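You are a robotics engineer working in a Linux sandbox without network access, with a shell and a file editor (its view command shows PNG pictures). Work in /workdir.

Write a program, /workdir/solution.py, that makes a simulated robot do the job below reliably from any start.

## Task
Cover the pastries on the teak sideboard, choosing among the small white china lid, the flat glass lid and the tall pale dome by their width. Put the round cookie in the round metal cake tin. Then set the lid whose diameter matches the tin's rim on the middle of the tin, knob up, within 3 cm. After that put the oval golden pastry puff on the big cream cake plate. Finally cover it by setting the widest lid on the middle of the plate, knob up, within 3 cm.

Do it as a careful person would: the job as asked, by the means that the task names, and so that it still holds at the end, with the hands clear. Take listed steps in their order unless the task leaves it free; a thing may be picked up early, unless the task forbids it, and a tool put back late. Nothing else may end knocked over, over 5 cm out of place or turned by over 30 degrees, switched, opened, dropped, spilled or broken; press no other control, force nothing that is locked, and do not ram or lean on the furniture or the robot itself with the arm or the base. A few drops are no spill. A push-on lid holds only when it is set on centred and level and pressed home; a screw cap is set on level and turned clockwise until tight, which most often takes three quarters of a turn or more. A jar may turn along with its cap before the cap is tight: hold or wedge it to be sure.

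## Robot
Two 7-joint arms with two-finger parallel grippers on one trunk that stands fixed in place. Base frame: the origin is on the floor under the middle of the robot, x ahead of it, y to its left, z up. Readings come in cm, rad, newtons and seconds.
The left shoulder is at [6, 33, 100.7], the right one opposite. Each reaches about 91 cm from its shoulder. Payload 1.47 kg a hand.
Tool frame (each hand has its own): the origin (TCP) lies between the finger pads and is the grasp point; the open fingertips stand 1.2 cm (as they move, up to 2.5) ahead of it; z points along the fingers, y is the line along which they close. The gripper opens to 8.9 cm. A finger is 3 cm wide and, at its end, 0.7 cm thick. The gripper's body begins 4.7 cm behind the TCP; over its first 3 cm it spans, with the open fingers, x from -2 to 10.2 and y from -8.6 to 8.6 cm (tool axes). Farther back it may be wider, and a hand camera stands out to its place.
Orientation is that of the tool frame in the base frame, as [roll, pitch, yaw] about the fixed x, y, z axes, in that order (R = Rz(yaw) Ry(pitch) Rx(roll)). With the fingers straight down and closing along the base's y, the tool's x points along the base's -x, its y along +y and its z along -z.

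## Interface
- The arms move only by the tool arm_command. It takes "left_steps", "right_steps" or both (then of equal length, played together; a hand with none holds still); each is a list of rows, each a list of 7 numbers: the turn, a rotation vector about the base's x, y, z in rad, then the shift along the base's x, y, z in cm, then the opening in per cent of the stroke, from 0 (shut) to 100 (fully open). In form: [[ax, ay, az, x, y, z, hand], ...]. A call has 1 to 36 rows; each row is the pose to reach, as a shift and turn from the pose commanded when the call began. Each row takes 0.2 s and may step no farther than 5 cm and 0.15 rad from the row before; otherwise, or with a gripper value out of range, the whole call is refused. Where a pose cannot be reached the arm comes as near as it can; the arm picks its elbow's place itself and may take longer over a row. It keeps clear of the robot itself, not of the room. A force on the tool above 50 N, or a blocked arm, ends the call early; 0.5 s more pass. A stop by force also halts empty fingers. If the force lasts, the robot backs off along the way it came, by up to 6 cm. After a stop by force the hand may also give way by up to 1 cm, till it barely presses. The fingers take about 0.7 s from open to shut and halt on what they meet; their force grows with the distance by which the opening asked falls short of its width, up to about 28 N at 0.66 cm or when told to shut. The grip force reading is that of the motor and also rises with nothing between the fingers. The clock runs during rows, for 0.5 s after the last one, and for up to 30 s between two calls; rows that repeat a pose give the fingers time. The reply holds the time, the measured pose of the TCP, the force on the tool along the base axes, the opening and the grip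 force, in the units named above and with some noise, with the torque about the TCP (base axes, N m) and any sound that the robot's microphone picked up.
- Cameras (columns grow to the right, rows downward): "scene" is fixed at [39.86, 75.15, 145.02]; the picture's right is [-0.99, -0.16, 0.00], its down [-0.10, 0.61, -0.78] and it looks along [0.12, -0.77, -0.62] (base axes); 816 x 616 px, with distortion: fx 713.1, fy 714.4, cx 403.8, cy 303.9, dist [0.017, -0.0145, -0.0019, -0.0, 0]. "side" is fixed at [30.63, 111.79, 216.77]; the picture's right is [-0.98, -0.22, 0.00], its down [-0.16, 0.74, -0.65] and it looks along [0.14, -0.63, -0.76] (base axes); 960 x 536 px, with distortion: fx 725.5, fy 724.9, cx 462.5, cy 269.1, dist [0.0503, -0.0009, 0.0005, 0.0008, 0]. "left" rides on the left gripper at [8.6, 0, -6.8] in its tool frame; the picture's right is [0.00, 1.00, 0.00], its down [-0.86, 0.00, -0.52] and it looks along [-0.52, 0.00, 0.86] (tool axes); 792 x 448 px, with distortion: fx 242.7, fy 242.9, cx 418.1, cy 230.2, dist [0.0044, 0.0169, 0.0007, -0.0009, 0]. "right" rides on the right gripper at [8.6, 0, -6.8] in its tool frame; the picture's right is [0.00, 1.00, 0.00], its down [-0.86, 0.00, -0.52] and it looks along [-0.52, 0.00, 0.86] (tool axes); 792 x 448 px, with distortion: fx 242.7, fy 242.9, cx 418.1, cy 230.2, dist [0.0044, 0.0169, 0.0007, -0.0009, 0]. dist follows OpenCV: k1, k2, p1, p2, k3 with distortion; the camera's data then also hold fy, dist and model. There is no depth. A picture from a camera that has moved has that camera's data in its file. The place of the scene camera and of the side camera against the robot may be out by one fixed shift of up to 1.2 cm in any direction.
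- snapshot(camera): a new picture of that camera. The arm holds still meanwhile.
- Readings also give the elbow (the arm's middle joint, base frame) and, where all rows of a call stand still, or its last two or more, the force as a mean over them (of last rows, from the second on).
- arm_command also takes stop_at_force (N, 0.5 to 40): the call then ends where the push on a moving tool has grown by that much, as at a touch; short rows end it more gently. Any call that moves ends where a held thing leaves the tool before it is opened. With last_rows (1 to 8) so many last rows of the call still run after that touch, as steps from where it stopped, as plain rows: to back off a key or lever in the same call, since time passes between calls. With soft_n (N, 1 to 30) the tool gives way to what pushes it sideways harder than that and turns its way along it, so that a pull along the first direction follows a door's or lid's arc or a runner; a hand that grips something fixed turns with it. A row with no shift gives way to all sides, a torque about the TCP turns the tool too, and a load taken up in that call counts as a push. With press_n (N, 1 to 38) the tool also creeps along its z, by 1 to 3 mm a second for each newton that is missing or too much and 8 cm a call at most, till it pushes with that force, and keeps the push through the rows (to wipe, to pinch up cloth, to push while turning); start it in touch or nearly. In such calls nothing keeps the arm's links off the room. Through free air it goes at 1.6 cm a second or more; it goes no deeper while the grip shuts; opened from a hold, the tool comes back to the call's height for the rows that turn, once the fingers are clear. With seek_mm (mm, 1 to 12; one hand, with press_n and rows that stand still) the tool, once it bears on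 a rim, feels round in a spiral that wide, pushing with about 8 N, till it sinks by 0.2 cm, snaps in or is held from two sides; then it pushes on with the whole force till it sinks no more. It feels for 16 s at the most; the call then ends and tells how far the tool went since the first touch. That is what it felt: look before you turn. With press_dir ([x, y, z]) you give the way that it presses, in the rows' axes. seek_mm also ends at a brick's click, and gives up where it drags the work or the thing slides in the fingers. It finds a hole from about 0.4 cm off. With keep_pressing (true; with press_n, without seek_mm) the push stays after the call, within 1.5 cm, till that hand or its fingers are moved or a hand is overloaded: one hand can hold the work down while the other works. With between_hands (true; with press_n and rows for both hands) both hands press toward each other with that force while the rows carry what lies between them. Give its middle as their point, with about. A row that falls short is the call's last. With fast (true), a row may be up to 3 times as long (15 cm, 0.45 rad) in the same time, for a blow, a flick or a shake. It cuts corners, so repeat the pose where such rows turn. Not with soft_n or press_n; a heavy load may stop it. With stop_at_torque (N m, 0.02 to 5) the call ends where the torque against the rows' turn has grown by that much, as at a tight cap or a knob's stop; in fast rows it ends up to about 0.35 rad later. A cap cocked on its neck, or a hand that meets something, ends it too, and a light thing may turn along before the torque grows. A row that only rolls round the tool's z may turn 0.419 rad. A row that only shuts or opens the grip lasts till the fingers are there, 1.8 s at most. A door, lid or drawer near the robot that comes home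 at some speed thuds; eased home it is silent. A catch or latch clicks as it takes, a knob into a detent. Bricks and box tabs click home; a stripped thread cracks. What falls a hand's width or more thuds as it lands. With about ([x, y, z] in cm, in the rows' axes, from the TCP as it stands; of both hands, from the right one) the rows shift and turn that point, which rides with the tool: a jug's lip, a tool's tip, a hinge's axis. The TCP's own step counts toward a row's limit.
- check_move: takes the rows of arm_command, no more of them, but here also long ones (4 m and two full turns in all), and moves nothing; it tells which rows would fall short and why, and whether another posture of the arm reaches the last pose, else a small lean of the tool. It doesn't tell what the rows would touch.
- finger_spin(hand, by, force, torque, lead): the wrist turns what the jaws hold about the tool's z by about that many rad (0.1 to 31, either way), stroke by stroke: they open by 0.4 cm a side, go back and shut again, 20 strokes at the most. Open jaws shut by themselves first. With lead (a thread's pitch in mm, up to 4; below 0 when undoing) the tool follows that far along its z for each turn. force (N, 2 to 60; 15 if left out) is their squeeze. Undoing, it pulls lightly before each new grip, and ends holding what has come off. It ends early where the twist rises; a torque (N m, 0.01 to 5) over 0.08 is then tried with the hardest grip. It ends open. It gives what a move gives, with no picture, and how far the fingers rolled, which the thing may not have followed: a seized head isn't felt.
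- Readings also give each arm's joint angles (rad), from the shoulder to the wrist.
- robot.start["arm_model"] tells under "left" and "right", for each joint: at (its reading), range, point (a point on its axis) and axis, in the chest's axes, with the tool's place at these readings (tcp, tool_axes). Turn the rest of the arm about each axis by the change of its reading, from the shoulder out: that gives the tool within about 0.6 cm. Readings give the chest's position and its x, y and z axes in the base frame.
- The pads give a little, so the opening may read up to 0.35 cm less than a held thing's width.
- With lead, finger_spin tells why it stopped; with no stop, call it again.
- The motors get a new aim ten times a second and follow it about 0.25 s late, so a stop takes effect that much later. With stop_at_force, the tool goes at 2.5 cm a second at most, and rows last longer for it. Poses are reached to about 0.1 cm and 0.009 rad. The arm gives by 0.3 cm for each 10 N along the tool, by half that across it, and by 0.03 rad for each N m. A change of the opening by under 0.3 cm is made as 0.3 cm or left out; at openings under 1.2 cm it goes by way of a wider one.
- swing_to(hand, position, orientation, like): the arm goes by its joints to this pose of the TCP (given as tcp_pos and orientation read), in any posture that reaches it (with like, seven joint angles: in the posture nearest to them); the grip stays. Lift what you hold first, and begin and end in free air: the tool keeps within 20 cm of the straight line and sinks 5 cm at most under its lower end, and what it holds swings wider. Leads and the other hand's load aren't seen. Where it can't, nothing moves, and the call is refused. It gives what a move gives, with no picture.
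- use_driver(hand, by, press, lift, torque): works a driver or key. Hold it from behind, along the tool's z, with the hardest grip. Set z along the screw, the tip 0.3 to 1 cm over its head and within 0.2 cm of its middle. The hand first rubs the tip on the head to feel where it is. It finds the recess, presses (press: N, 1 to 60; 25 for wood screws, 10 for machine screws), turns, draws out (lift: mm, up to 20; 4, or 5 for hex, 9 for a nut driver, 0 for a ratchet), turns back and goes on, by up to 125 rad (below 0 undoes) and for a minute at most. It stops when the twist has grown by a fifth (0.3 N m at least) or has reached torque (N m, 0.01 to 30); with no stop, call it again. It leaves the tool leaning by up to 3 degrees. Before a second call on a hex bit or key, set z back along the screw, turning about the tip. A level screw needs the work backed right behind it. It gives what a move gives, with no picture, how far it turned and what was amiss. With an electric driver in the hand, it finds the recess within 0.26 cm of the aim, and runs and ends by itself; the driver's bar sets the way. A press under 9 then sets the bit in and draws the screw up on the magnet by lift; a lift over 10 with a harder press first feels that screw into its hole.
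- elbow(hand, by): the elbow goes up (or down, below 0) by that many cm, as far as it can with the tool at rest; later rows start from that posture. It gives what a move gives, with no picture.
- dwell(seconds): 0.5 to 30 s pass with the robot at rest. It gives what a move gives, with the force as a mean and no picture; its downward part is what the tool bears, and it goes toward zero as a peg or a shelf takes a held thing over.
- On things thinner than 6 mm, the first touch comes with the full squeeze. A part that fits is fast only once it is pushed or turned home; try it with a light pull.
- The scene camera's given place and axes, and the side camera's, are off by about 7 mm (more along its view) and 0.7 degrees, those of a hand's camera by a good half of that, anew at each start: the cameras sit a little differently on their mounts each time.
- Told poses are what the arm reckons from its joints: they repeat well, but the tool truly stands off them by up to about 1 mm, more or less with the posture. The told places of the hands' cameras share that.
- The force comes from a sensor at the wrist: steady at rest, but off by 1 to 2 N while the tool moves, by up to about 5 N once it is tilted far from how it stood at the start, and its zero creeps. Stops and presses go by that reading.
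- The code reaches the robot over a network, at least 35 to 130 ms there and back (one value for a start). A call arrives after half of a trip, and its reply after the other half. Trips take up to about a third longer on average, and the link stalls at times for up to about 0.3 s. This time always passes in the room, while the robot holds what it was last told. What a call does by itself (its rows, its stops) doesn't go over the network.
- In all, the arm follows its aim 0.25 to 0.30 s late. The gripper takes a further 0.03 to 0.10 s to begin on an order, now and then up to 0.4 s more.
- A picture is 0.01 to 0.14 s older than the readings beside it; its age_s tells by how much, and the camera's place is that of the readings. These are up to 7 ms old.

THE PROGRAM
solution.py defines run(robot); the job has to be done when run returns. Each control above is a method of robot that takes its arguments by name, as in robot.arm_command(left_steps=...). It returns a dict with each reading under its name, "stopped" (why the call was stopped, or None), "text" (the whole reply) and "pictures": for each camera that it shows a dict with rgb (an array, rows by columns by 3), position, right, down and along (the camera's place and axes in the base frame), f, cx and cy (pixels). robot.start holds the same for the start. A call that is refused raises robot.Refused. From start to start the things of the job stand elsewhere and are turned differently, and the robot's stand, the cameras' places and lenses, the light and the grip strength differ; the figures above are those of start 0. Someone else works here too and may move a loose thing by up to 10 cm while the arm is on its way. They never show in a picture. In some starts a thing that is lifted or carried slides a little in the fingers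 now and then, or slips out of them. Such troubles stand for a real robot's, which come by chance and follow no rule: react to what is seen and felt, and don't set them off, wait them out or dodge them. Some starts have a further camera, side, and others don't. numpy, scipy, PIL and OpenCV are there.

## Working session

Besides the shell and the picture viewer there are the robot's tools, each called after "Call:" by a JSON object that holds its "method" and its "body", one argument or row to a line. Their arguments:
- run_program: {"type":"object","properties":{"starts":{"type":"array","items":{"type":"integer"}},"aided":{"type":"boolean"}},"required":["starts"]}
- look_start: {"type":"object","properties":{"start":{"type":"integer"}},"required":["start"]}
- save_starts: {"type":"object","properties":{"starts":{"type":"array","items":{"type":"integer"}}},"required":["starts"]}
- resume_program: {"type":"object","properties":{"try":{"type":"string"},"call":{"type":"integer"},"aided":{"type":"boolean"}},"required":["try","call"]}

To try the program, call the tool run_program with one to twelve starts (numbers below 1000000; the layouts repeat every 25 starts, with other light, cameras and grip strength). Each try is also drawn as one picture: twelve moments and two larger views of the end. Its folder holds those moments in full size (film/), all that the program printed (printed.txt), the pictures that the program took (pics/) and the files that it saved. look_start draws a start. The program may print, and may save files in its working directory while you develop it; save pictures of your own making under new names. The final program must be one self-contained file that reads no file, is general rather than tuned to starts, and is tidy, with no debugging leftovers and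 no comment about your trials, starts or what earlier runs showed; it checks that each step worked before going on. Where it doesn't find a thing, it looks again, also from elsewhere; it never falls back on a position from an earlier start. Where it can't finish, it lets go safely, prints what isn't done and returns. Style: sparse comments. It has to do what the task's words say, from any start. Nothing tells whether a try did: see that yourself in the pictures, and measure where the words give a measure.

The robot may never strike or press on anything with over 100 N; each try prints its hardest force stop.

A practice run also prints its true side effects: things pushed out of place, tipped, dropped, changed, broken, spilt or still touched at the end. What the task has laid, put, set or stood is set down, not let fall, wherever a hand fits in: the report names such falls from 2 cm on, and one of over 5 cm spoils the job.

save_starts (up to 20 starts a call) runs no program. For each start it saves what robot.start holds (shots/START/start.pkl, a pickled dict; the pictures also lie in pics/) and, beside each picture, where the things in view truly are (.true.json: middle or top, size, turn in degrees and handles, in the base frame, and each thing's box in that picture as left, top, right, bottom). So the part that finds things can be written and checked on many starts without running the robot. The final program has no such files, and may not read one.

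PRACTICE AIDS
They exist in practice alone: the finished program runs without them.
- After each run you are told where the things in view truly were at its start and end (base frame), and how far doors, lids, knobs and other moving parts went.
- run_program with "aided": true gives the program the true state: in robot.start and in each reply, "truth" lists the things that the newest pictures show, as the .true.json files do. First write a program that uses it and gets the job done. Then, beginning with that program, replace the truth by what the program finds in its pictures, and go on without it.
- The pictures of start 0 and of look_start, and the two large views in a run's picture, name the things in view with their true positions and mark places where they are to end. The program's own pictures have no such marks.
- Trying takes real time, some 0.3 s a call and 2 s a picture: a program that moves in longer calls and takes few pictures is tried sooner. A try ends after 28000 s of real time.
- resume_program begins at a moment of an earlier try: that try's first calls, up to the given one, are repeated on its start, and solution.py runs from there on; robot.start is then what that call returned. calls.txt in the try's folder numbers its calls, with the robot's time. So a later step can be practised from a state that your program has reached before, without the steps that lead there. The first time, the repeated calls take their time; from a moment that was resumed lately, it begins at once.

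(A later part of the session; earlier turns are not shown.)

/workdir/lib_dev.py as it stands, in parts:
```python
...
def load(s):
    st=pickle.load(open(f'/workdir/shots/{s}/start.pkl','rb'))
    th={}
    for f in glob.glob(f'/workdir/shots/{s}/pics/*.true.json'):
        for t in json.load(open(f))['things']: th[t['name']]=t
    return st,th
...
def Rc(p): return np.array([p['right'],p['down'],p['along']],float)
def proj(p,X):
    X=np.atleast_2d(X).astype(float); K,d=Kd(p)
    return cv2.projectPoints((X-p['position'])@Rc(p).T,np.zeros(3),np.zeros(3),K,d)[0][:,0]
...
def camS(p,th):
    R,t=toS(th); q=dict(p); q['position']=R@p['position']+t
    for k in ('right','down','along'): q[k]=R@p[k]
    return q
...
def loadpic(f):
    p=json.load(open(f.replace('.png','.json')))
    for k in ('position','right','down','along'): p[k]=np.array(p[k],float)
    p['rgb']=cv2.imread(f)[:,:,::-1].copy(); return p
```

Call:
{"method": "run_program", "body": {
  "starts": [0,25,50],
  "aided": true
}}

```text
start 0: the program ran to its end; ended at 110 s after 67 calls; force stops 0; side effects: none; picture: runs/006_start0/film.png
truly, at the start (base frame, cm): cashew cookie middle [53.1, -13.7, 83.4], turned 81.0 degrees; round cake tin middle [59.0, 0.0, 86.0], turned -90.0 degrees; glass pot lid middle [79.0, 1.0, 85.2], turned -90.0 degrees; curry puff middle [50.3, -23.5, 84.3], turned -128.0 degrees; cake plate middle [63.0, 25.0, 83.9], turned -90.0 degrees; cake dome middle [72.7, -19.0, 89.5], turned -90.0 degrees; big black oven door middle [48.0, -57.4, 103.1], turned to 0.0 degrees (shut 0.0, open 88.0)
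truly, at the end (base frame, cm): cashew cookie middle [51.7, -10.3, 83.4], turned 80.0 degrees; round cake tin middle [58.2, 0.5, 86.0], turned -91.0 degrees; glass pot lid middle [59.0, 0.0, 91.2], turned -90.0 degrees; curry puff middle [50.3, -23.5, 84.3], turned -128.0 degrees; cake plate middle [63.0, 25.0, 83.9], turned -90.0 degrees; cake dome middle [72.7, -19.0, 89.5], turned -90.0 degrees; china mug lid middle [52.0, 42.0, 84.5], turned -90.0 degrees; drinking glass middle [61.0, 50.0, 88.8], turned -90.0 degrees; drinking glass middle [75.0, 42.0, 88.8], turned -90.0 degrees; drinking glass middle [71.0, 50.0, 88.8], turned -90.0 degrees
truly, parts that move: big black oven door turns from 0 (shut) to 88 (open) degrees: 0 at the start, 0 to 0 on the way, 0 at the end; teak sideboard eighth door turns from 0 (shut) to 100 (open) degrees: 0 at the start, 0 to 0 on the way, 0 at the end; back blind slat turns from -2 (shut) to 70 (open) degrees: 0 at the start, 0 to 0 on the way, 0 at the end; back blind slat turns from -2 (shut) to 70 (open) degrees: 0 at the start, 0 to 0 on the way, 0 at the end
0.674, 0.211, 0.782] el=[10.71, -31.59, 130.1] stop=None
 t=89.3 right p=[ 67.5  -13.76 103.94] az=8.7 tilt=49.8 F=[-0.1, -0.1, 0.2] T=[0.01, 0.05, 0.03] gap=4.97 grip=0.0 q=[0.021, 0.141, 0.241, 2.035, -0.824, 0.148, 0.862] el=[15.1, -31.61, 129.0] stop=stopped in row 4 (right hand): the arm was blocked; the commanded pose is now the measured one
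at t=90.8 right p=[ 67.72 -13.2  103.62] az=9.9 tilt=50.4 F=[0.2, 0.1, 0.4] T=[0.0, 0.08, 0.01] gap=4.97 grip=0.1 q=[0.037, 0.159, 0.227, 2.023, -0.862, 0.129, 0.887] el=[15.59, -31.51, 128.8] stop=stopped in row 1 (right hand): the arm was blocked (forearm on something outside); the commanded pose is now the measured one
grip t=92.9 right p=[ 67.82 -13.15 103.68] az=10.0 tilt=50.2 F=[0.1, 0.1, 0.5] T=[0.0, 0.08, 0.01] gap=0.0 grip=21.3 q=[0.03, 0.159, 0.234, 2.021, -0.843, 0.133, 0.866] el=[15.69, -31.51, 128.8] stop=None
lifted t=95.1 right p=[ 68.29 -12.5  101.85] az=10.7 tilt=49.9 F=[0.1, 0.2, 0.4] T=[-0.01, 0.08, 0.0] gap=0.0 grip=20.7 q=[0.066, 0.209, 0.195, 2.0, -0.92, 0.105, 0.932] el=[17.0, -31.3, 128.29] stop=stopped in row 5 (right hand): the arm was blocked (forearm on something outside); the commanded pose is now the measured one
   truth cake dome ([72.7, -19.0, 89.5], -90.0, 0, [83.0, 96.1])
over t=102.1 right p=[ 62.47  24.36 108.52] az=39.6 tilt=48.1 F=[-0.2, -0.2, 0.3] T=[0.01, 0.03, 0.01] gap=0.0 grip=21.9 q=[0.48, 0.719, 0.524, 1.136, -0.714, 0.578, 0.496] el=[25.0, -20.21, 119.71] stop=None
   truth cake dome ([72.7, -19.0, 89.5], -90.0, 0, [83.0, 96.1])
 t=104.1 right p=[62.5  24.31 99.62] az=39.6 tilt=48.2 F=[-0.1, 0.2, 0.2] T=[-0.02, 0.04, -0.01] gap=0.0 grip=21.6 q=[0.504, 0.763, 0.407, 1.281, -0.812, 0.375, 0.641] el=[25.78, -19.72, 118.48] stop=None
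down t=106.7 right p=[62.43 24.32 96.6 ] az=39.6 tilt=48.2 F=[0.0, 0.1, 0.2] T=[-0.02, 0.05, 0.01] gap=0.0 grip=21.5 q=[0.529, 0.791, 0.354, 1.306, -0.85, 0.312, 0.696] el=[26.11, -19.19, 117.81] stop=None
grip t=108.2 right p=[62.44 24.3  96.6 ] az=39.6 tilt=48.2 F=[0.0, 0.2, 0.2] T=[-0.03, 0.05, 0.0] gap=4.99 grip=0.1 q=[0.529, 0.791, 0.354, 1.306, -0.848, 0.312, 0.696] el=[26.11, -19.19, 117.81] stop=None
 t=110.2 right p=[ 53.29  16.63 108.57] az=39.6 tilt=48.2 F=[0.0, -0.4, 0.8] T=[-0.02, 0.09, 0.05] gap=4.99 grip=0.0 q=[0.298, 0.248, 0.546, 1.805, -0.616, 0.332, 0.588] el=[16.18, -27.01, 127.99] stop=None
   truth cake dome ([72.7, -19.0, 89.5], -90.0, 0, [83.0, 96.1])
   truth curry puff ([50.3, -23.5, 84.3], -128.0, 0, [83.0, 85.5])

start 25: the program ran to its end; ended at 100 s after 60 calls; force stops 0; side effects: none; picture: runs/006_start25/film.png
truly, at the start (base frame, cm): cashew cookie middle [53.1, -13.7, 83.4], turned 81.0 degrees; round cake tin middle [59.0, 0.0, 86.0], turned -90.0 degrees; glass pot lid middle [79.0, 1.0, 85.2], turned -90.0 degrees; curry puff middle [50.3, -23.5, 84.3], turned -128.0 degrees; cake plate middle [63.0, 25.0, 83.9], turned -90.0 degrees; cake dome middle [72.7, -19.0, 89.5], turned -90.0 degrees; china mug lid middle [52.0, 42.0, 84.5], turned -90.0 degrees
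truly, at the end (base frame, cm): cashew cookie middle [58.9, 0.0, 83.7], turned 82.0 degrees; round cake tin middle [59.0, 0.0, 86.0], turned -90.0 degrees; glass pot lid middle [59.0, 0.7, 91.2], turned -90.0 degrees; curry puff middle [50.3, -23.5, 84.3], turned -128.0 degrees; cake plate middle [63.0, 25.0, 83.9], turned -90.0 degrees; cake dome middle [72.7, -19.0, 89.5], turned -90.0 degrees; china mug lid middle [52.0, 42.0, 84.5], turned -90.0 degrees; drinking glass middle [61.0, 50.0, 88.8], turned -90.0 degrees; drinking glass middle [75.0, 42.0, 88.8], turned -90.0 degrees; drinking glass middle [71.0, 50.0, 88.8], turned -90.0 degrees
truly, parts that move: big black oven door turns from 0 (shut) to 88 (open) degrees: 0 at the start, 0 to 0 on the way, 0 at the end; teak sideboard eighth door turns from 0 (shut) to 100 (open) degrees: 0 at the start, 0 to 0 on the way, 0 at the end; back blind slat turns from -2 (shut) to 70 (open) degrees: 0 at the start, 0 to 0 on the way, 0 at the end
0.79, -31.59, 130.0] stop=None
 t=78.2 right p=[ 67.25 -13.71 102.42] az=8.2 tilt=48.0 F=[0.1, 0.6, -1.0] T=[-0.04, -0.12, -0.06] gap=5.04 grip=0.0 q=[0.176, 0.15, 0.087, 2.053, -0.726, 0.14, 0.792] el=[15.29, -30.89, 128.91] stop=stopped in row 4 (right hand): the arm was blocked; the commanded pose is now the measured one
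at t=81.4 right p=[ 68.77 -11.88  99.46] az=9.7 tilt=48.7 F=[0.3, 0.3, -0.7] T=[-0.02, -0.08, -0.03] gap=5.04 grip=0.0 q=[0.232, 0.258, 0.021, 1.998, -0.827, 0.052, 0.878] el=[18.21, -29.99, 127.72] stop=stopped in row 3 (right hand): the arm was blocked (forearm on something outside); the commanded pose is now the measured one
grip t=82.8 right p=[ 68.8  -11.97  99.62] az=9.5 tilt=48.6 F=[0.2, 0.6, -0.9] T=[-0.04, -0.09, -0.06] gap=0.0 grip=22.4 q=[0.227, 0.257, 0.028, 1.997, -0.817, 0.059, 0.869] el=[18.1, -29.99, 127.7] stop=None
lifted t=85.1 right p=[ 69.24 -11.62  99.28] az=10.4 tilt=49.0 F=[-0.1, 1.7, -0.7] T=[-0.1, -0.11, -0.12] gap=0.0 grip=22.6 q=[0.241, 0.278, 0.012, 1.981, -0.827, 0.042, 0.871] el=[18.69, -29.8, 127.4] stop=stopped in row 5 (right hand): the arm was blocked (forearm on something outside); the commanded pose is now the measured one
   truth cake dome ([72.7, -19.0, 89.5], -90.0, 0, [83.0, 96.1])
over t=91.5 right p=[ 62.46  24.05 108.46] az=39.3 tilt=48.0 F=[-0.6, 0.3, -0.2] T=[-0.03, -0.09, -0.06] gap=0.0 grip=22.9 q=[0.55, 0.681, 0.384, 1.168, -0.555, 0.532, 0.421] el=[23.9, -19.7, 120.41] stop=None
   truth cake dome ([72.7, -19.0, 89.5], -90.0, 0, [83.0, 96.1])
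 t=93.4 right p=[62.42 24.08 99.51] az=39.8 tilt=48.0 F=[-0.5, 0.3, -0.2] T=[-0.04, -0.08, -0.05] gap=0.0 grip=23.0 q=[0.564, 0.737, 0.309, 1.309, -0.691, 0.335, 0.574] el=[24.91, -19.21, 119.0] stop=None
down t=96.0 right p=[62.37 24.05 96.43] az=39.8 tilt=48.0 F=[-0.7, 0.3, -0.3] T=[-0.01, -0.11, -0.05] gap=0.0 grip=22.7 q=[0.588, 0.766, 0.258, 1.333, -0.723, 0.272, 0.625] el=[25.2, -18.6, 118.3] stop=None
grip t=97.5 right p=[62.47 24.03 96.47] az=39.8 tilt=48.0 F=[-0.5, 0.2, -0.3] T=[-0.01, -0.09, -0.04] gap=4.99 grip=0.0 q=[0.588, 0.768, 0.258, 1.332, -0.723, 0.272, 0.623] el=[25.22, -18.61, 118.2] stop=None
 t=99.4 right p=[ 53.24  16.28 108.49] az=39.8 tilt=48.1 F=[-0.5, 0.4, -0.2] T=[-0.04, -0.09, -0.06] gap=4.99 grip=0.1 q=[0.401, 0.222, 0.428, 1.826, -0.529, 0.309, 0.524] el=[15.39, -26.69, 128.19] stop=None
   truth cake dome ([72.7, -19.0, 89.5], -90.0, 0, [83.0, 96.1])
   truth curry puff ([50.3, -23.5, 84.3], -128.0, 0, [83.0, 85.5])

start 50: the program ran to its end; ended at 101 s after 60 calls; force stops 0; side effects: pink towel was pushed out of place; picture: runs/006_start50/film.png
truly, at the start (base frame, cm): cashew cookie middle [53.1, -13.7, 83.4], turned 81.0 degrees; round cake tin middle [59.0, 0.0, 86.0], turned -90.0 degrees; glass pot lid middle [79.0, 1.0, 85.2], turned -90.0 degrees; curry puff middle [50.3, -23.5, 84.3], turned -128.0 degrees; cake plate middle [63.0, 25.0, 83.9], turned -90.0 degrees; cake dome middle [72.7, -19.0, 89.5], turned -90.0 degrees; china mug lid middle [52.0, 42.0, 84.5], turned -90.0 degrees; drinking glass middle [61.0, 50.0, 88.8], turned -90.0 degrees; drinking glass middle [75.0, 42.0, 88.8], turned -90.0 degrees
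truly, at the end (base frame, cm): cashew cookie middle [53.1, -13.7, 83.4], turned 82.0 degrees; round cake tin middle [59.0, 0.0, 86.0], turned -90.0 degrees; glass pot lid middle [60.5, -0.1, 91.2], turned -90.0 degrees; curry puff middle [50.3, -23.5, 84.3], turned -128.0 degrees; cake plate middle [63.0, 25.0, 83.9], turned -90.0 degrees; cake dome middle [72.7, -19.0, 89.5], turned -90.0 degrees; china mug lid middle [52.0, 42.0, 84.5], turned -90.0 degrees; drinking glass middle [61.0, 50.0, 88.8], turned -90.0 degrees; drinking glass middle [75.0, 42.0, 88.8], turned -90.0 degrees; drinking glass middle [71.0, 50.0, 88.8], turned -90.0 degrees
truly, parts that move: big black oven door turns from 0 (shut) to 88 (open) degrees: 0 at the start, 0 to 0 on the way, 0 at the end; teak sideboard eighth door turns from 0 (shut) to 100 (open) degrees: 0 at the start, 0 to 0 on the way, 0 at the end; back blind slat turns from -2 (shut) to 70 (open) degrees: 0 at the start, 0 to 0 on the way, 0 at the end; back blind slat turns from -2 (shut) to 70 (open) degrees: 0 at the start, 0 to 0 on the way, 0 at the end
 130.11] stop=None
 t=78.2 right p=[ 66.25 -14.4  103.83] az=7.4 tilt=48.6 F=[0.9, -0.5, 0.0] T=[0.05, 0.07, -0.01] gap=5.0 grip=0.1 q=[0.145, 0.098, 0.117, 2.084, -0.73, 0.157, 0.803] el=[13.9, -31.18, 129.39] stop=stopped in row 4 (right hand): the arm was blocked; the commanded pose is now the measured one
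at t=80.7 right p=[ 67.52 -12.59 101.63] az=9.7 tilt=49.3 F=[0.5, -0.5, -0.2] T=[0.05, 0.01, -0.02] gap=5.0 grip=0.0 q=[0.185, 0.183, 0.075, 2.037, -0.841, 0.094, 0.888] el=[16.21, -30.71, 128.59] stop=stopped in row 2 (right hand): the force on the tool changed by as much as was asked; the commanded pose now lies on the row's line, as far along as the tool got
grip t=83.0 right p=[ 67.49 -12.36 101.79] az=10.5 tilt=49.2 F=[0.6, -0.1, 0.3] T=[0.0, 0.07, -0.08] gap=0.0 grip=16.6 q=[0.166, 0.182, 0.098, 2.042, -0.801, 0.087, 0.838] el=[16.19, -30.8, 128.6] stop=None
lifted t=85.0 right p=[ 68.19 -12.07 100.92] az=11.0 tilt=49.6 F=[0.5, -0.6, 0.1] T=[0.05, 0.04, -0.01] gap=0.0 grip=16.9 q=[0.195, 0.22, 0.063, 2.014, -0.853, 0.065, 0.883] el=[17.21, -30.51, 128.2] stop=stopped in row 4 (right hand): the arm was blocked (forearm on something outside); the commanded pose is now the measured one
   truth cake dome ([72.7, -19.0, 89.5], -90.0, 0, [83.0, 96.1])
over t=92.4 right p=[ 62.36  24.61 108.49] az=39.7 tilt=47.9 F=[0.7, -0.6, -0.1] T=[0.05, 0.05, 0.01] gap=0.0 grip=16.7 q=[0.557, 0.702, 0.398, 1.133, -0.586, 0.557, 0.436] el=[24.1, -19.29, 120.01] stop=None
   truth cake dome ([72.7, -19.0, 89.5], -90.0, 0, [83.0, 96.1])
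 t=94.3 right p=[62.34 24.62 99.58] az=39.8 tilt=47.9 F=[0.7, -0.5, 0.0] T=[0.05, 0.06, 0.0] gap=0.0 grip=16.8 q=[0.56, 0.754, 0.332, 1.279, -0.714, 0.36, 0.586] el=[25.09, -18.98, 118.69] stop=None
down t=96.9 right p=[62.29 24.71 96.51] az=39.8 tilt=47.8 F=[-0.1, -0.7, -0.4] T=[0.1, -0.05, -0.03] gap=0.0 grip=16.5 q=[0.585, 0.785, 0.283, 1.302, -0.745, 0.298, 0.637] el=[25.39, -18.41, 117.91] stop=None
grip t=98.5 right p=[62.3  24.68 96.66] az=39.8 tilt=47.8 F=[0.1, -0.2, 0.3] T=[-0.01, 0.02, -0.07] gap=5.0 grip=0.1 q=[0.583, 0.784, 0.284, 1.3, -0.744, 0.3, 0.634] el=[25.39, -18.41, 117.91] stop=None
 t=100.4 right p=[ 53.16  16.91 108.66] az=39.7 tilt=47.9 F=[0.6, -0.3, -0.2] T=[0.04, 0.04, -0.04] gap=5.0 grip=0.1 q=[0.393, 0.239, 0.45, 1.799, -0.552, 0.332, 0.545] el=[15.81, -26.49, 128.0] stop=None
   truth cake dome ([72.7, -19.0, 89.5], -90.0, 0, [83.0, 96.1])
   truth curry puff ([50.3, -23.5, 84.3], -128.0, 0, [83.0, 85.5])
```

```bash
cd /workdir; for s in 0 25 50; do echo == $s; sed -E 's/ T=\[[^]]*\]//; s/ q=\[[^]]*\]//; s/ el=\[[^]]*\]//; s/stop=None//; s/; the commanded.*//' runs/006_start$s/printed.txt | cut -c1-190 | awk '/truth curry/{c++} {print} c==1{exit}' | grep -v '^ t=.*[0-9] $' ; done
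```

```text
== 0
variant 0
hover t=5.0 right p=[ 53.11 -13.71  96.97] az=60.0 tilt=-0.1 F=[0.1, -0.1, 0.4] gap=8.88 grip=0.1 
grip t=6.0 right p=[ 53.11 -13.73  96.93] az=60.0 tilt=-0.1 F=[0.0, -0.2, 0.3] gap=6.21 grip=0.1 
at t=8.7 right p=[ 53.15 -13.71  85.92] az=60.0 tilt=-0.1 F=[0.0, -0.5, 1.1] gap=6.21 grip=0.4 stop=stopped in row 1 (right hand): the force on the tool changed by as much as was asked
grip t=9.9 right p=[ 53.15 -13.63  86.14] az=60.1 tilt=0.1 F=[-0.6, 0.4, 3.7] gap=5.04 grip=0.5 
grip t=10.8 right p=[ 53.17 -13.62  86.19] az=60.1 tilt=-0.1 F=[-0.8, 0.3, 4.6] gap=4.81 grip=1.2 
grip t=11.8 right p=[ 53.13 -13.59  86.22] az=60.3 tilt=0.1 F=[-1.6, 0.4, 5.3] gap=4.44 grip=1.4 
grip t=12.8 right p=[ 53.15 -13.57  86.25] az=60.0 tilt=0.0 F=[-1.6, 0.3, 6.0] gap=4.21 grip=1.2 
grip t=14.2 right p=[ 53.13 -13.69  85.9 ] az=60.1 tilt=-0.1 F=[0.1, 0.0, 0.1] gap=0.0 grip=21.0 
lifted t=15.9 right p=[ 53.05 -13.68  94.54] az=60.1 tilt=-0.0 F=[0.1, 0.1, 0.0] gap=0.0 grip=21.4 
   truth cashew cookie ([51.7, -10.3, 83.4], 80.0, 0, [83.0, 83.9])
down t=21.1 right p=[58.98 -0.   85.72] az=60.1 tilt=-0.0 F=[0.3, -0.1, 0.7] gap=0.0 grip=22.2 stop=stopped in row 10 (right hand): the force on the tool changed by as much as was asked
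grip t=22.5 right p=[58.95 -0.01 85.7 ] az=60.1 tilt=-0.0 F=[0.0, 0.0, 0.1] gap=5.75 grip=0.1 
   truth cashew cookie ([51.7, -10.3, 83.4], 80.0, 0, [83.0, 83.9])
   truth round cake tin ([58.2, 0.5, 86.0], -91.0, 0, [83.0, 89.0])
away t=26.7 right p=[ 36.02 -19.99 108.04] az=60.0 tilt=0.0 F=[0.2, 0.1, 0.1] gap=5.75 grip=0.2 
survey t=33.1 left p=[ 52.02  12.   112.05] az=-20.1 tilt=30.8 F=[-0.4, 0.4, -0.6] gap=8.88 grip=0.1 
grip t=34.3 left p=[ 52.03  12.02 111.97] az=-20.0 tilt=30.9 F=[0.1, -0.1, -0.4] gap=5.2 grip=0.1 
grip t=40.2 left p=[78.09  1.37 88.01] az=-20.1 tilt=52.0 F=[-0.7, 0.0, 0.0] gap=3.52 grip=27.9 
slide t=47.4 left p=[72.08 13.83 90.24] az=-20.1 tilt=51.9 F=[0.5, -0.3, -2.8] gap=3.52 grip=27.8 
   truth glass pot lid ([73.0, 13.5, 87.4], -90.0, 0, [85.2, 89.7])
   truth cake plate ([63.0, 25.0, 83.9], -90.0, 0, [83.0, 84.8])
   truth round cake tin ([58.2, 0.5, 86.0], -91.0, 0, [83.0, 89.0])
over t=51.5 left p=[58.06  0.39 96.5 ] az=-20.2 tilt=52.0 F=[0.2, 0.0, -2.6] gap=3.52 grip=27.7 
   truth glass pot lid ([59.0, 0.1, 93.6], -90.0, 0, [91.4, 95.8])
down t=54.2 left p=[58.08  0.35 94.12] az=-20.3 tilt=52.2 F=[0.4, -0.1, -0.2] gap=3.52 grip=27.1 stop=stopped in row 10 (left hand): the force on the tool changed by as much as was asked
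   truth glass pot lid ([59.0, 0.0, 91.2], -90.0, 0, [89.0, 93.4])
   truth round cake tin ([58.2, 0.5, 86.0], -91.0, 0, [83.0, 89.0])
grip t=55.6 left p=[58.08  0.35 94.12] az=-20.3 tilt=52.2 F=[0.6, -0.2, -0.2] gap=5.45 grip=0.1 
   truth glass pot lid ([59.0, 0.0, 91.2], -90.0, 0, [89.0, 93.4])
   truth round cake tin ([58.2, 0.5, 86.0], -91.0, 0, [83.0, 89.0])
[ 0.14 -0.11 -0.98] [ 50.04 -23.3   86.12]
grip t=58.3 left p=[ 52.39   2.37 106.11] az=-19.9 tilt=52.0 F=[0.5, 0.0, -0.1] gap=5.45 grip=0.0 
hover t=62.3 left p=[ 49.97 -11.87  98.92] az=52.1 tilt=-0.3 F=[-0.3, 0.0, -0.4] gap=5.45 grip=0.0 
at t=63.9 left p=[ 49.97 -11.83  98.95] az=52.1 tilt=-0.3 F=[0.2, 0.2, -0.3] gap=5.45 grip=0.0 
grip t=65.3 left p=[ 49.97 -11.83  98.95] az=52.1 tilt=-0.3 F=[0.2, 0.2, 0.0] gap=4.05 grip=0.0 
grip t=66.5 left p=[ 49.97 -11.84  98.94] az=52.1 tilt=-0.3 F=[0.1, 0.2, -0.2] gap=3.75 grip=0.1 
grip t=67.6 left p=[ 49.97 -11.84  98.95] az=52.1 tilt=-0.3 F=[0.2, 0.3, -0.3] gap=3.45 grip=0.1 
grip t=68.8 left p=[ 49.97 -11.83  98.94] az=52.1 tilt=-0.3 F=[0.2, 0.2, -0.1] gap=3.15 grip=0.0 
grip t=70.4 left p=[ 49.97 -11.84  98.94] az=52.1 tilt=-0.3 F=[0.0, 0.2, -0.1] gap=0.0 grip=23.0 
lifted t=71.2 left p=[ 49.97 -11.84  98.95] az=52.1 tilt=-0.3 F=[0.2, 0.3, -0.3] gap=0.0 grip=22.6 
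   truth curry puff ([50.3, -23.5, 84.3], -128.0, 0, [83.0, 85.5])
== 25
variant 1
hover t=5.0 right p=[ 53.19 -13.76  97.05] az=60.3 tilt=-0.2 F=[0.0, 0.1, 0.4] gap=8.88 grip=0.0 
grip t=6.0 right p=[ 53.08 -13.65  96.98] az=60.3 tilt=-0.3 F=[0.1, 0.1, 0.0] gap=6.19 grip=0.0 
at t=8.4 right p=[ 53.11 -13.69  85.49] az=60.2 tilt=-0.1 F=[0.0, 0.0, 0.0] gap=6.19 grip=0.0 
grip t=9.5 right p=[ 53.11 -13.69  85.51] az=60.2 tilt=-0.1 F=[0.0, 0.1, 0.0] gap=4.97 grip=10.8 
lifted t=11.3 right p=[ 53.07 -13.66  94.54] az=60.3 tilt=-0.1 F=[-0.1, 0.1, -0.2] gap=4.97 grip=10.9 
   truth cashew cookie ([53.0, -13.6, 92.5], 82.0, 0, [92.0, 92.9])
down t=16.3 right p=[59.04 -0.01 85.87] az=60.3 tilt=-0.1 F=[-0.1, 0.0, 0.2] gap=4.97 grip=10.8 stop=stopped in row 9 (right hand): the force on the tool changed by as much as was asked
grip t=17.2 right p=[59.04 -0.01 85.86] az=60.3 tilt=-0.1 F=[-0.1, 0.0, 0.0] gap=5.83 grip=0.0 
   truth cashew cookie ([58.9, 0.0, 83.7], 82.0, 0, [83.3, 84.2])
   truth round cake tin ([59.0, 0.0, 86.0], -90.0, 0, [83.0, 89.0])
away t=21.4 right p=[ 35.99 -19.96 107.97] az=59.8 tilt=-0.1 F=[0.0, 0.2, 0.0] gap=5.83 grip=0.0 
survey t=27.8 left p=[ 51.99  12.03 112.01] az=-19.7 tilt=30.8 F=[-0.4, 0.2, -0.4] gap=8.88 grip=0.2 
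grip t=28.7 left p=[ 51.97  12.02 111.98] az=-20.1 tilt=30.9 F=[-0.1, 0.5, 0.0] gap=5.21 grip=0.1 
grip t=34.2 left p=[78.07  1.36 87.99] az=-19.9 tilt=52.0 F=[-0.5, 1.6, 0.0] gap=3.53 grip=27.9 
slide t=41.3 left p=[72.06 13.83 90.26] az=-19.9 tilt=52.0 F=[-0.2, 1.0, -2.6] gap=3.53 grip=27.9 
   truth glass pot lid ([73.0, 13.4, 87.4], -90.0, 0, [85.2, 89.7])
   truth cake plate ([63.0, 25.0, 83.9], -90.0, 0, [83.0, 84.8])
   truth round cake tin ([59.0, 0.0, 86.0], -90.0, 0, [83.0, 89.0])
over t=45.4 left p=[58.03  1.18 96.55] az=-20.1 tilt=52.0 F=[-0.3, 1.1, -2.5] gap=3.53 grip=27.8 
   truth glass pot lid ([58.9, 0.7, 93.7], -90.0, 0, [91.5, 96.0])
down t=48.1 left p=[58.09  1.12 94.03] az=-20.0 tilt=52.1 F=[-0.6, 1.2, 0.0] gap=3.53 grip=28.0 stop=stopped in row 11 (left hand): the force on the tool changed by as much as was asked
   truth glass pot lid ([59.0, 0.7, 91.2], -90.0, 0, [89.0, 93.4])
   truth round cake tin ([59.0, 0.0, 86.0], -90.0, 0, [83.0, 89.0])
grip t=49.5 left p=[58.09  1.13 94.02] az=-20.0 tilt=52.1 F=[-0.5, 1.0, -0.2] gap=5.45 grip=0.0 
   truth glass pot lid ([59.0, 0.7, 91.2], -90.0, 0, [89.0, 93.4])
   truth round cake tin ([59.0, 0.0, 86.0], -90.0, 0, [83.0, 89.0])
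[ 0.14 -0.11 -0.98] [ 50.04 -23.3   86.12]
grip t=51.9 left p=[ 52.44   3.2  106.  ] az=-19.9 tilt=51.8 F=[-0.4, 1.0, -0.2] gap=5.45 grip=0.0 
hover t=55.9 left p=[ 50.03 -11.73  98.95] az=51.9 tilt=-0.2 F=[-0.2, 0.2, -0.6] gap=5.45 grip=0.0 
at t=57.4 left p=[ 50.02 -11.69  99.  ] az=51.9 tilt=-0.2 F=[-0.1, 0.2, -0.4] gap=5.45 grip=0.1 
grip t=58.8 left p=[ 50.02 -11.69  99.  ] az=51.9 tilt=-0.2 F=[-0.2, 0.2, -0.4] gap=3.96 grip=0.1 
grip t=59.9 left p=[ 50.02 -11.69  98.99] az=51.9 tilt=-0.2 F=[-0.1, 0.2, -0.4] gap=3.55 grip=0.1 
lifted t=60.7 left p=[ 50.02 -11.69  98.99] az=51.9 tilt=-0.2 F=[-0.1, 0.3, -0.4] gap=3.55 grip=0.0 
   truth curry puff ([50.3, -23.5, 84.3], -128.0, 0, [83.0, 85.5])
== 50
variant 2
hover t=5.1 right p=[ 53.17 -13.7   96.97] az=60.0 tilt=-0.1 F=[0.0, 0.4, -0.2] gap=8.87 grip=0.0 
grip t=6.2 right p=[ 53.11 -13.73  96.96] az=60.0 tilt=-0.1 F=[0.3, 0.1, -0.5] gap=6.19 grip=0.1 
at t=8.7 right p=[ 53.08 -13.71  85.5 ] az=60.0 tilt=-0.1 F=[-0.3, -0.1, -0.1] gap=6.19 grip=0.1 
grip t=9.8 right p=[ 53.15 -13.68  85.75] az=59.9 tilt=0.0 F=[-0.1, -0.8, 2.7] gap=4.55 grip=0.9 
lifted t=11.6 right p=[ 53.1  -13.7   94.53] az=60.0 tilt=-0.1 F=[0.1, -0.2, -0.3] gap=4.48 grip=0.0 
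   truth cashew cookie ([53.1, -13.7, 83.4], 82.0, 0, [83.0, 83.9])
down t=17.0 right p=[59.07  0.   85.55] az=60.0 tilt=-0.1 F=[0.0, 0.0, 0.6] gap=4.48 grip=0.1 stop=stopped in row 10 (right hand): the force on the tool changed by as much as was asked
grip t=17.9 right p=[59.07  0.   85.55] az=60.0 tilt=-0.1 F=[0.2, 0.0, 0.1] gap=5.8 grip=0.0 
   truth cashew cookie ([53.1, -13.7, 83.4], 82.0, 0, [83.0, 83.9])
   truth round cake tin ([59.0, 0.0, 86.0], -90.0, 0, [83.0, 89.0])
away t=21.5 right p=[ 35.91 -20.03 107.99] az=59.9 tilt=-0.1 F=[0.4, -0.3, 0.1] gap=5.8 grip=0.1 
survey t=27.9 left p=[ 52.07  12.   111.99] az=-20.1 tilt=30.9 F=[-0.1, -0.3, 0.4] gap=8.87 grip=0.1 
grip t=29.1 left p=[ 52.05  12.01 112.03] az=-20.1 tilt=30.8 F=[0.1, -0.3, 0.4] gap=5.2 grip=0.1 
grip t=34.9 left p=[78.01  1.37 87.96] az=-20.0 tilt=52.0 F=[-0.2, 0.2, 0.8] gap=3.53 grip=23.4 
slide t=42.0 left p=[72.03 13.83 90.25] az=-20.0 tilt=52.0 F=[-0.2, -0.5, -2.2] gap=3.53 grip=23.7 
   truth glass pot lid ([73.0, 13.5, 87.5], -90.0, 0, [85.3, 89.7])
   truth cake plate ([63.0, 25.0, 83.9], -90.0, 0, [83.0, 84.8])
   truth round cake tin ([59.0, 0.0, 86.0], -90.0, 0, [83.0, 89.0])
over t=46.1 left p=[59.58  0.32 96.52] az=-20.0 tilt=52.0 F=[0.1, -0.4, -1.8] gap=3.53 grip=23.3 
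   truth glass pot lid ([60.6, -0.1, 93.8], -90.0, 0, [91.5, 96.0])
down t=48.8 left p=[59.54  0.28 94.02] az=-20.1 tilt=52.0 F=[0.1, -0.4, -1.3] gap=3.53 grip=24.2 stop=stopped in row 11 (left hand): the force on the tool changed by as much as was asked
   truth glass pot lid ([60.5, -0.1, 91.2], -90.0, 0, [89.0, 93.4])
   truth round cake tin ([59.0, 0.0, 86.0], -90.0, 0, [83.0, 89.0])
grip t=50.3 left p=[59.58  0.35 93.98] az=-20.1 tilt=52.0 F=[0.2, -0.4, 0.5] gap=5.47 grip=0.2 
   truth glass pot lid ([60.5, -0.1, 91.2], -90.0, 0, [89.0, 93.4])
   truth round cake tin ([59.0, 0.0, 86.0], -90.0, 0, [83.0, 89.0])
[ 0.33 -0.26 -0.91] [ 50.03 -23.29  85.55]
grip t=53.4 left p=[ 53.92   2.38 105.99] az=-20.1 tilt=52.0 F=[0.0, -0.4, 0.4] gap=8.35 grip=0.0 
hover t=55.7 left p=[ 50.09 -12.02  98.36] az=-37.7 tilt=24.9 F=[0.4, -0.1, 0.3] gap=8.35 grip=0.1 
at t=57.3 left p=[ 50.06 -12.13  98.3 ] az=-37.8 tilt=25.0 F=[0.3, -0.2, 0.4] gap=8.35 grip=0.1 
grip t=58.7 left p=[ 50.06 -12.13  98.3 ] az=-37.8 tilt=25.0 F=[0.4, -0.2, 0.2] gap=6.97 grip=0.1 
grip t=59.9 left p=[ 50.06 -12.13  98.3 ] az=-37.8 tilt=25.0 F=[0.4, -0.2, 0.3] gap=6.55 grip=0.2 
lifted t=60.7 left p=[ 50.06 -12.13  98.3 ] az=-37.8 tilt=25.0 F=[0.3, 0.0, 0.2] gap=6.55 grip=0.0 
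   truth curry puff ([50.3, -23.5, 84.3], -128.0, 0, [83.0, 85.5])
```

```bash
cd /workdir; for s in 0 25 50; do ls runs/006_start$s/pics/*.png | xargs -n1 basename | tr '\n' ' '; echo; done; python3 -c "
from lib_dev import *
rows=[]
for s in (0,25,50):
    fs=sorted(glob.glob(f'runs/006_start{s}/pics/*_right.png'))[1:3]
    ims=[]
    for f in fs:
        p=loadpic(f); im=p['rgb'][:,:,::-1].copy()
        for c in ([53.1,-13.7,83.9],):
            u,v=proj(p,c)[0]; cv2.drawMarker(im,(int(u),int(v)),(0,255,0),cv2.MARKER_CROSS,8)
        ims.append(cv2.resize(im[130:448,218:618],None,fx=1.5,fy=1.5))
    rows.append(np.vstack(ims))
cv2.imwrite('v/a.jpg',np.hstack(rows))
"
```

```text
000_left.png 000_right.png 000_scene.png 000_side.png 004_right.png 015_right.png 020_right.png 032_left.png 034_left.png 037_scene.png 040_left.png 041_scene.png 044_left.png 055_left.png 062_scene.png 066_right.png 068_right.png 073_right.png 076_right.png 077_scene.png 083_right.png 084_scene.png 
000_left.png 000_right.png 000_scene.png 000_side.png 004_right.png 010_right.png 015_right.png 026_left.png 028_left.png 031_scene.png 034_left.png 035_scene.png 038_left.png 045_left.png 052_scene.png 056_right.png 058_right.png 063_right.png 066_right.png 067_scene.png 073_right.png 074_scene.png 
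000_left.png 000_right.png 000_scene.png 000_side.png 004_right.png 010_right.png 015_right.png 026_left.png 028_left.png 031_scene.png 034_left.png 035_scene.png 038_left.png 045_left.png 052_scene.png 055_right.png 058_right.png 063_right.png 066_right.png 067_scene.png 073_right.png 074_scene.png 
```

View /workdir/v/a.jpg

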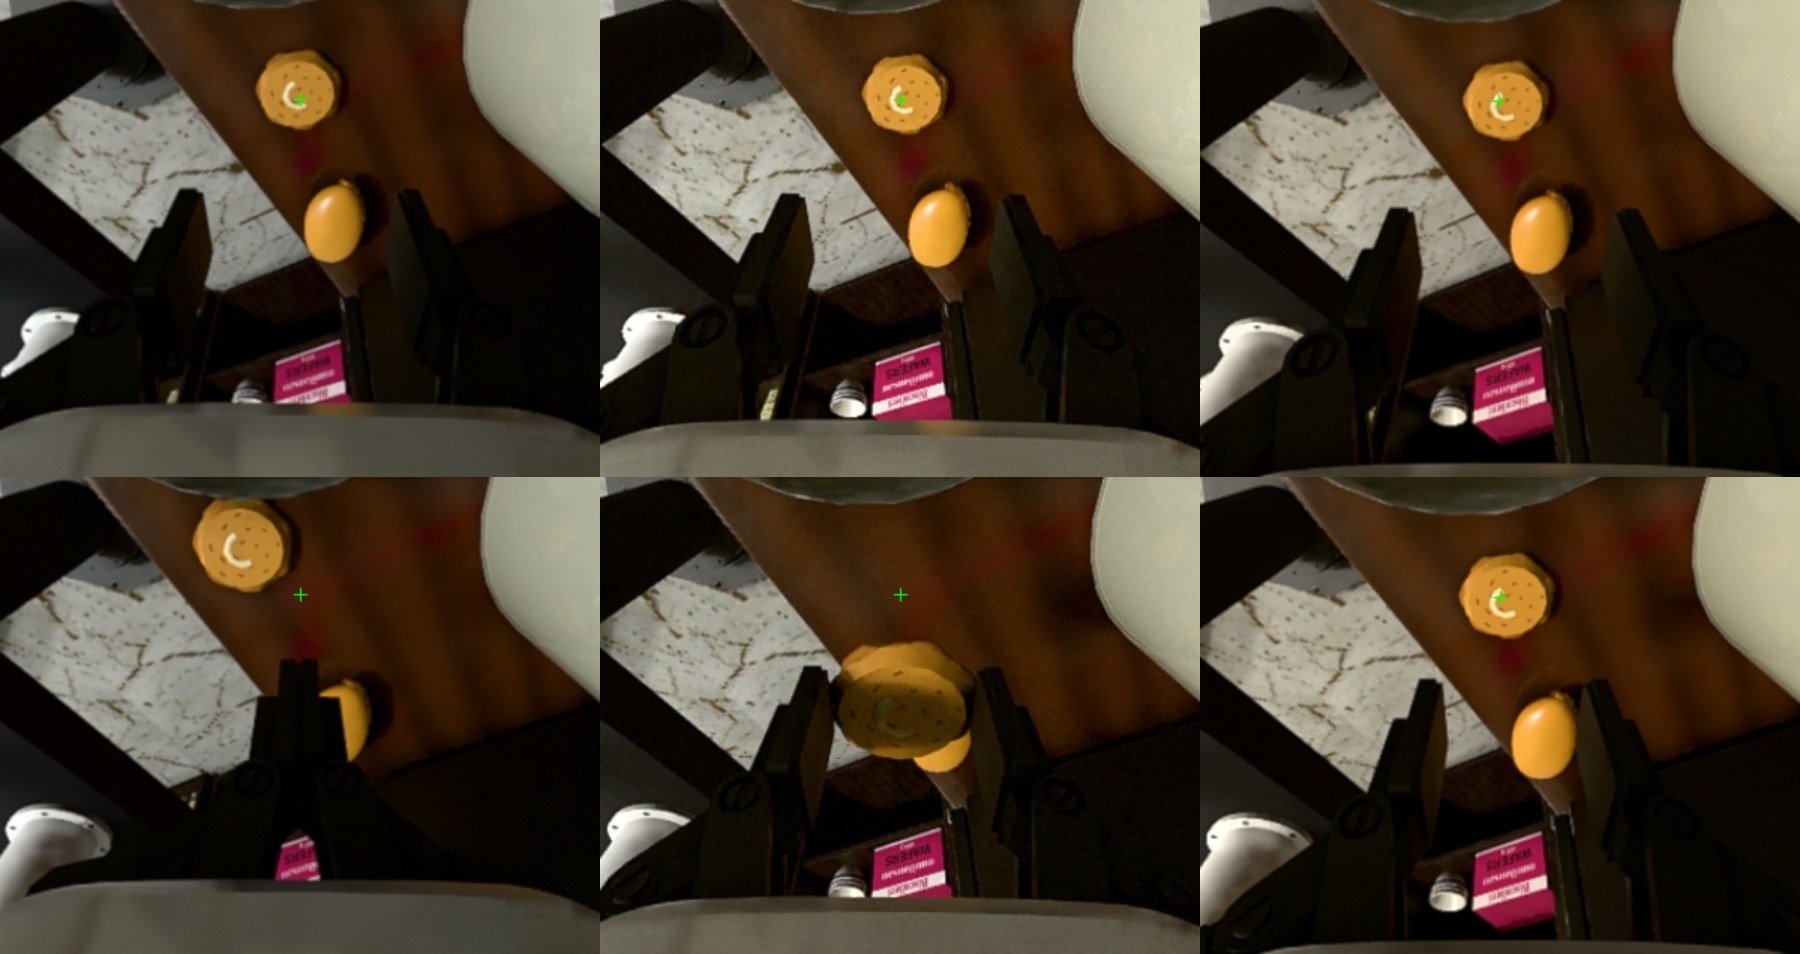

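```bash
cd /workdir; ls -l --time-style=full-iso runs/006_start*/{printed.txt,film.png,solution.py} runs/006_start*/pics/004_right.png runs/004_start0/{film.png,solution.py}| awk '{print $7,$9}'; cat > carve.py <<'E'
from lib_dev import *
import os
S=sorted(int(s) for s in os.listdir('shots'))
g=np.mgrid[34:60:.5,-40:-18:.5,98:124:.5].reshape(3,-1).T
yes=np.zeros(len(g));no=np.zeros(len(g))
for s in S:
    st,th=load(s)
    for c,p in st['pictures'].items():
        p=camS(p,th); im=p['rgb'].astype(float)+3
        pink=(im[...,0]>1.5*im[...,1])&(im[...,2]>1.15*im[...,1])&(im[...,0]>40)
        white=(im.min(2)>110)
        if c in('left','right'): white[270:]=True
        X=(g-p['position'])@Rc(p).T; uv=X[:,:2]/np.maximum(X[:,2:],1e-3)*p['f']+[p['cx'],p['cy']]
        ok=(X[:,2]>2)&(uv[:,0]>0)&(uv[:,0]<im.shape[1]-1)&(uv[:,1]>0)&(uv[:,1]<im.shape[0]-1)
        u,v=uv[ok].astype(int).T
        yes[ok]+=pink[v,u]; no[ok]+=~pink[v,u]&~white[v,u]
f=(yes/(yes+no+1))
P=g[f>.72]
for z in range(100,124,2):
    Q=P[(P[:,2]>=z)&(P[:,2]<z+2)]
    print(z,' '.join('%d:%s'%(x,('%.1f'%Q[(Q[:,0]>=x)&(Q[:,0]<x+2),1].max()) if ((Q[:,0]>=x)&(Q[:,0]<x+2)).any() else '-') for x in range(36,58,2)))
E
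python3 carve.py
```

```text
00:00:00.000000000 runs/004_start0/film.png
17:58:57.848087002 runs/004_start0/solution.py
00:00:00.000000000 runs/006_start0/film.png
00:00:00.000000000 runs/006_start0/pics/004_right.png
18:33:33.993230724 runs/006_start0/printed.txt
18:10:47.082471734 runs/006_start0/solution.py
00:00:00.000000000 runs/006_start25/film.png
00:00:00.000000000 runs/006_start25/pics/004_right.png
18:29:23.937241954 runs/006_start25/printed.txt
18:10:48.286710157 runs/006_start25/solution.py
00:00:00.000000000 runs/006_start50/film.png
00:00:00.000000000 runs/006_start50/pics/004_right.png
18:30:23.733239269 runs/006_start50/printed.txt
18:10:40.802589279 runs/006_start50/solution.py
100 36:- 38:- 40:- 42:- 44:- 46:- 48:- 50:- 52:- 54:- 56:-
102 36:- 38:- 40:- 42:- 44:-36.5 46:- 48:- 50:- 52:- 54:- 56:-
104 36:- 38:- 40:- 42:-34.0 44:-30.0 46:-30.0 48:- 50:- 52:- 54:- 56:-
106 36:- 38:- 40:-33.0 42:-32.0 44:-29.0 46:-28.5 48:-38.0 50:-39.5 52:- 54:- 56:-
108 36:- 38:- 40:-32.0 42:-30.0 44:-27.0 46:-27.0 48:-34.5 50:-36.0 52:-37.5 54:-37.5 56:-37.5
110 36:- 38:- 40:-31.5 42:-30.0 44:-26.0 46:-24.5 48:-31.5 50:-32.5 52:-34.0 54:-34.0 56:-33.5
112 36:- 38:- 40:-33.5 42:-28.5 44:-26.0 46:-24.0 48:-26.5 50:-28.5 52:-30.0 54:-30.5 56:-30.0
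114 36:- 38:- 40:-34.5 42:-27.0 44:-24.5 46:-23.0 48:-25.5 50:-26.0 52:-27.0 54:-27.0 56:-26.5
116 36:- 38:- 40:- 42:-29.5 44:-24.0 46:-26.0 48:-23.0 50:-24.0 52:-23.5 54:-23.5 56:-23.5
118 36:- 38:- 40:- 42:-29.0 44:-23.0 46:-22.5 48:-21.5 50:-21.5 52:-21.5 54:-21.0 56:-21.0
120 36:- 38:- 40:-36.5 42:-31.5 44:-27.0 46:-20.0 48:-19.0 50:-18.5 52:-18.5 54:-18.5 56:-18.5
122 36:- 38:- 40:-34.5 42:-29.5 44:-29.0 46:-20.0 48:-18.5 50:-18.5 52:-18.5 54:-18.5 56:-18.5
```

```bash
cd /workdir; python3 -c "
from lib_dev import *
d='runs/006_start50/pics/'
ims=[cv2.imread(d+f) for f in ('026_left.png','028_left.png','034_left.png','015_right.png','055_right.png','073_right.png')]
a=np.vstack([np.hstack(ims[i:i+2]) for i in (0,2,4)])
cv2.imwrite('v/a.jpg',cv2.resize(a,None,fx=.85,fy=.85,interpolation=cv2.INTER_AREA))
"
```

```text
(no output)
```

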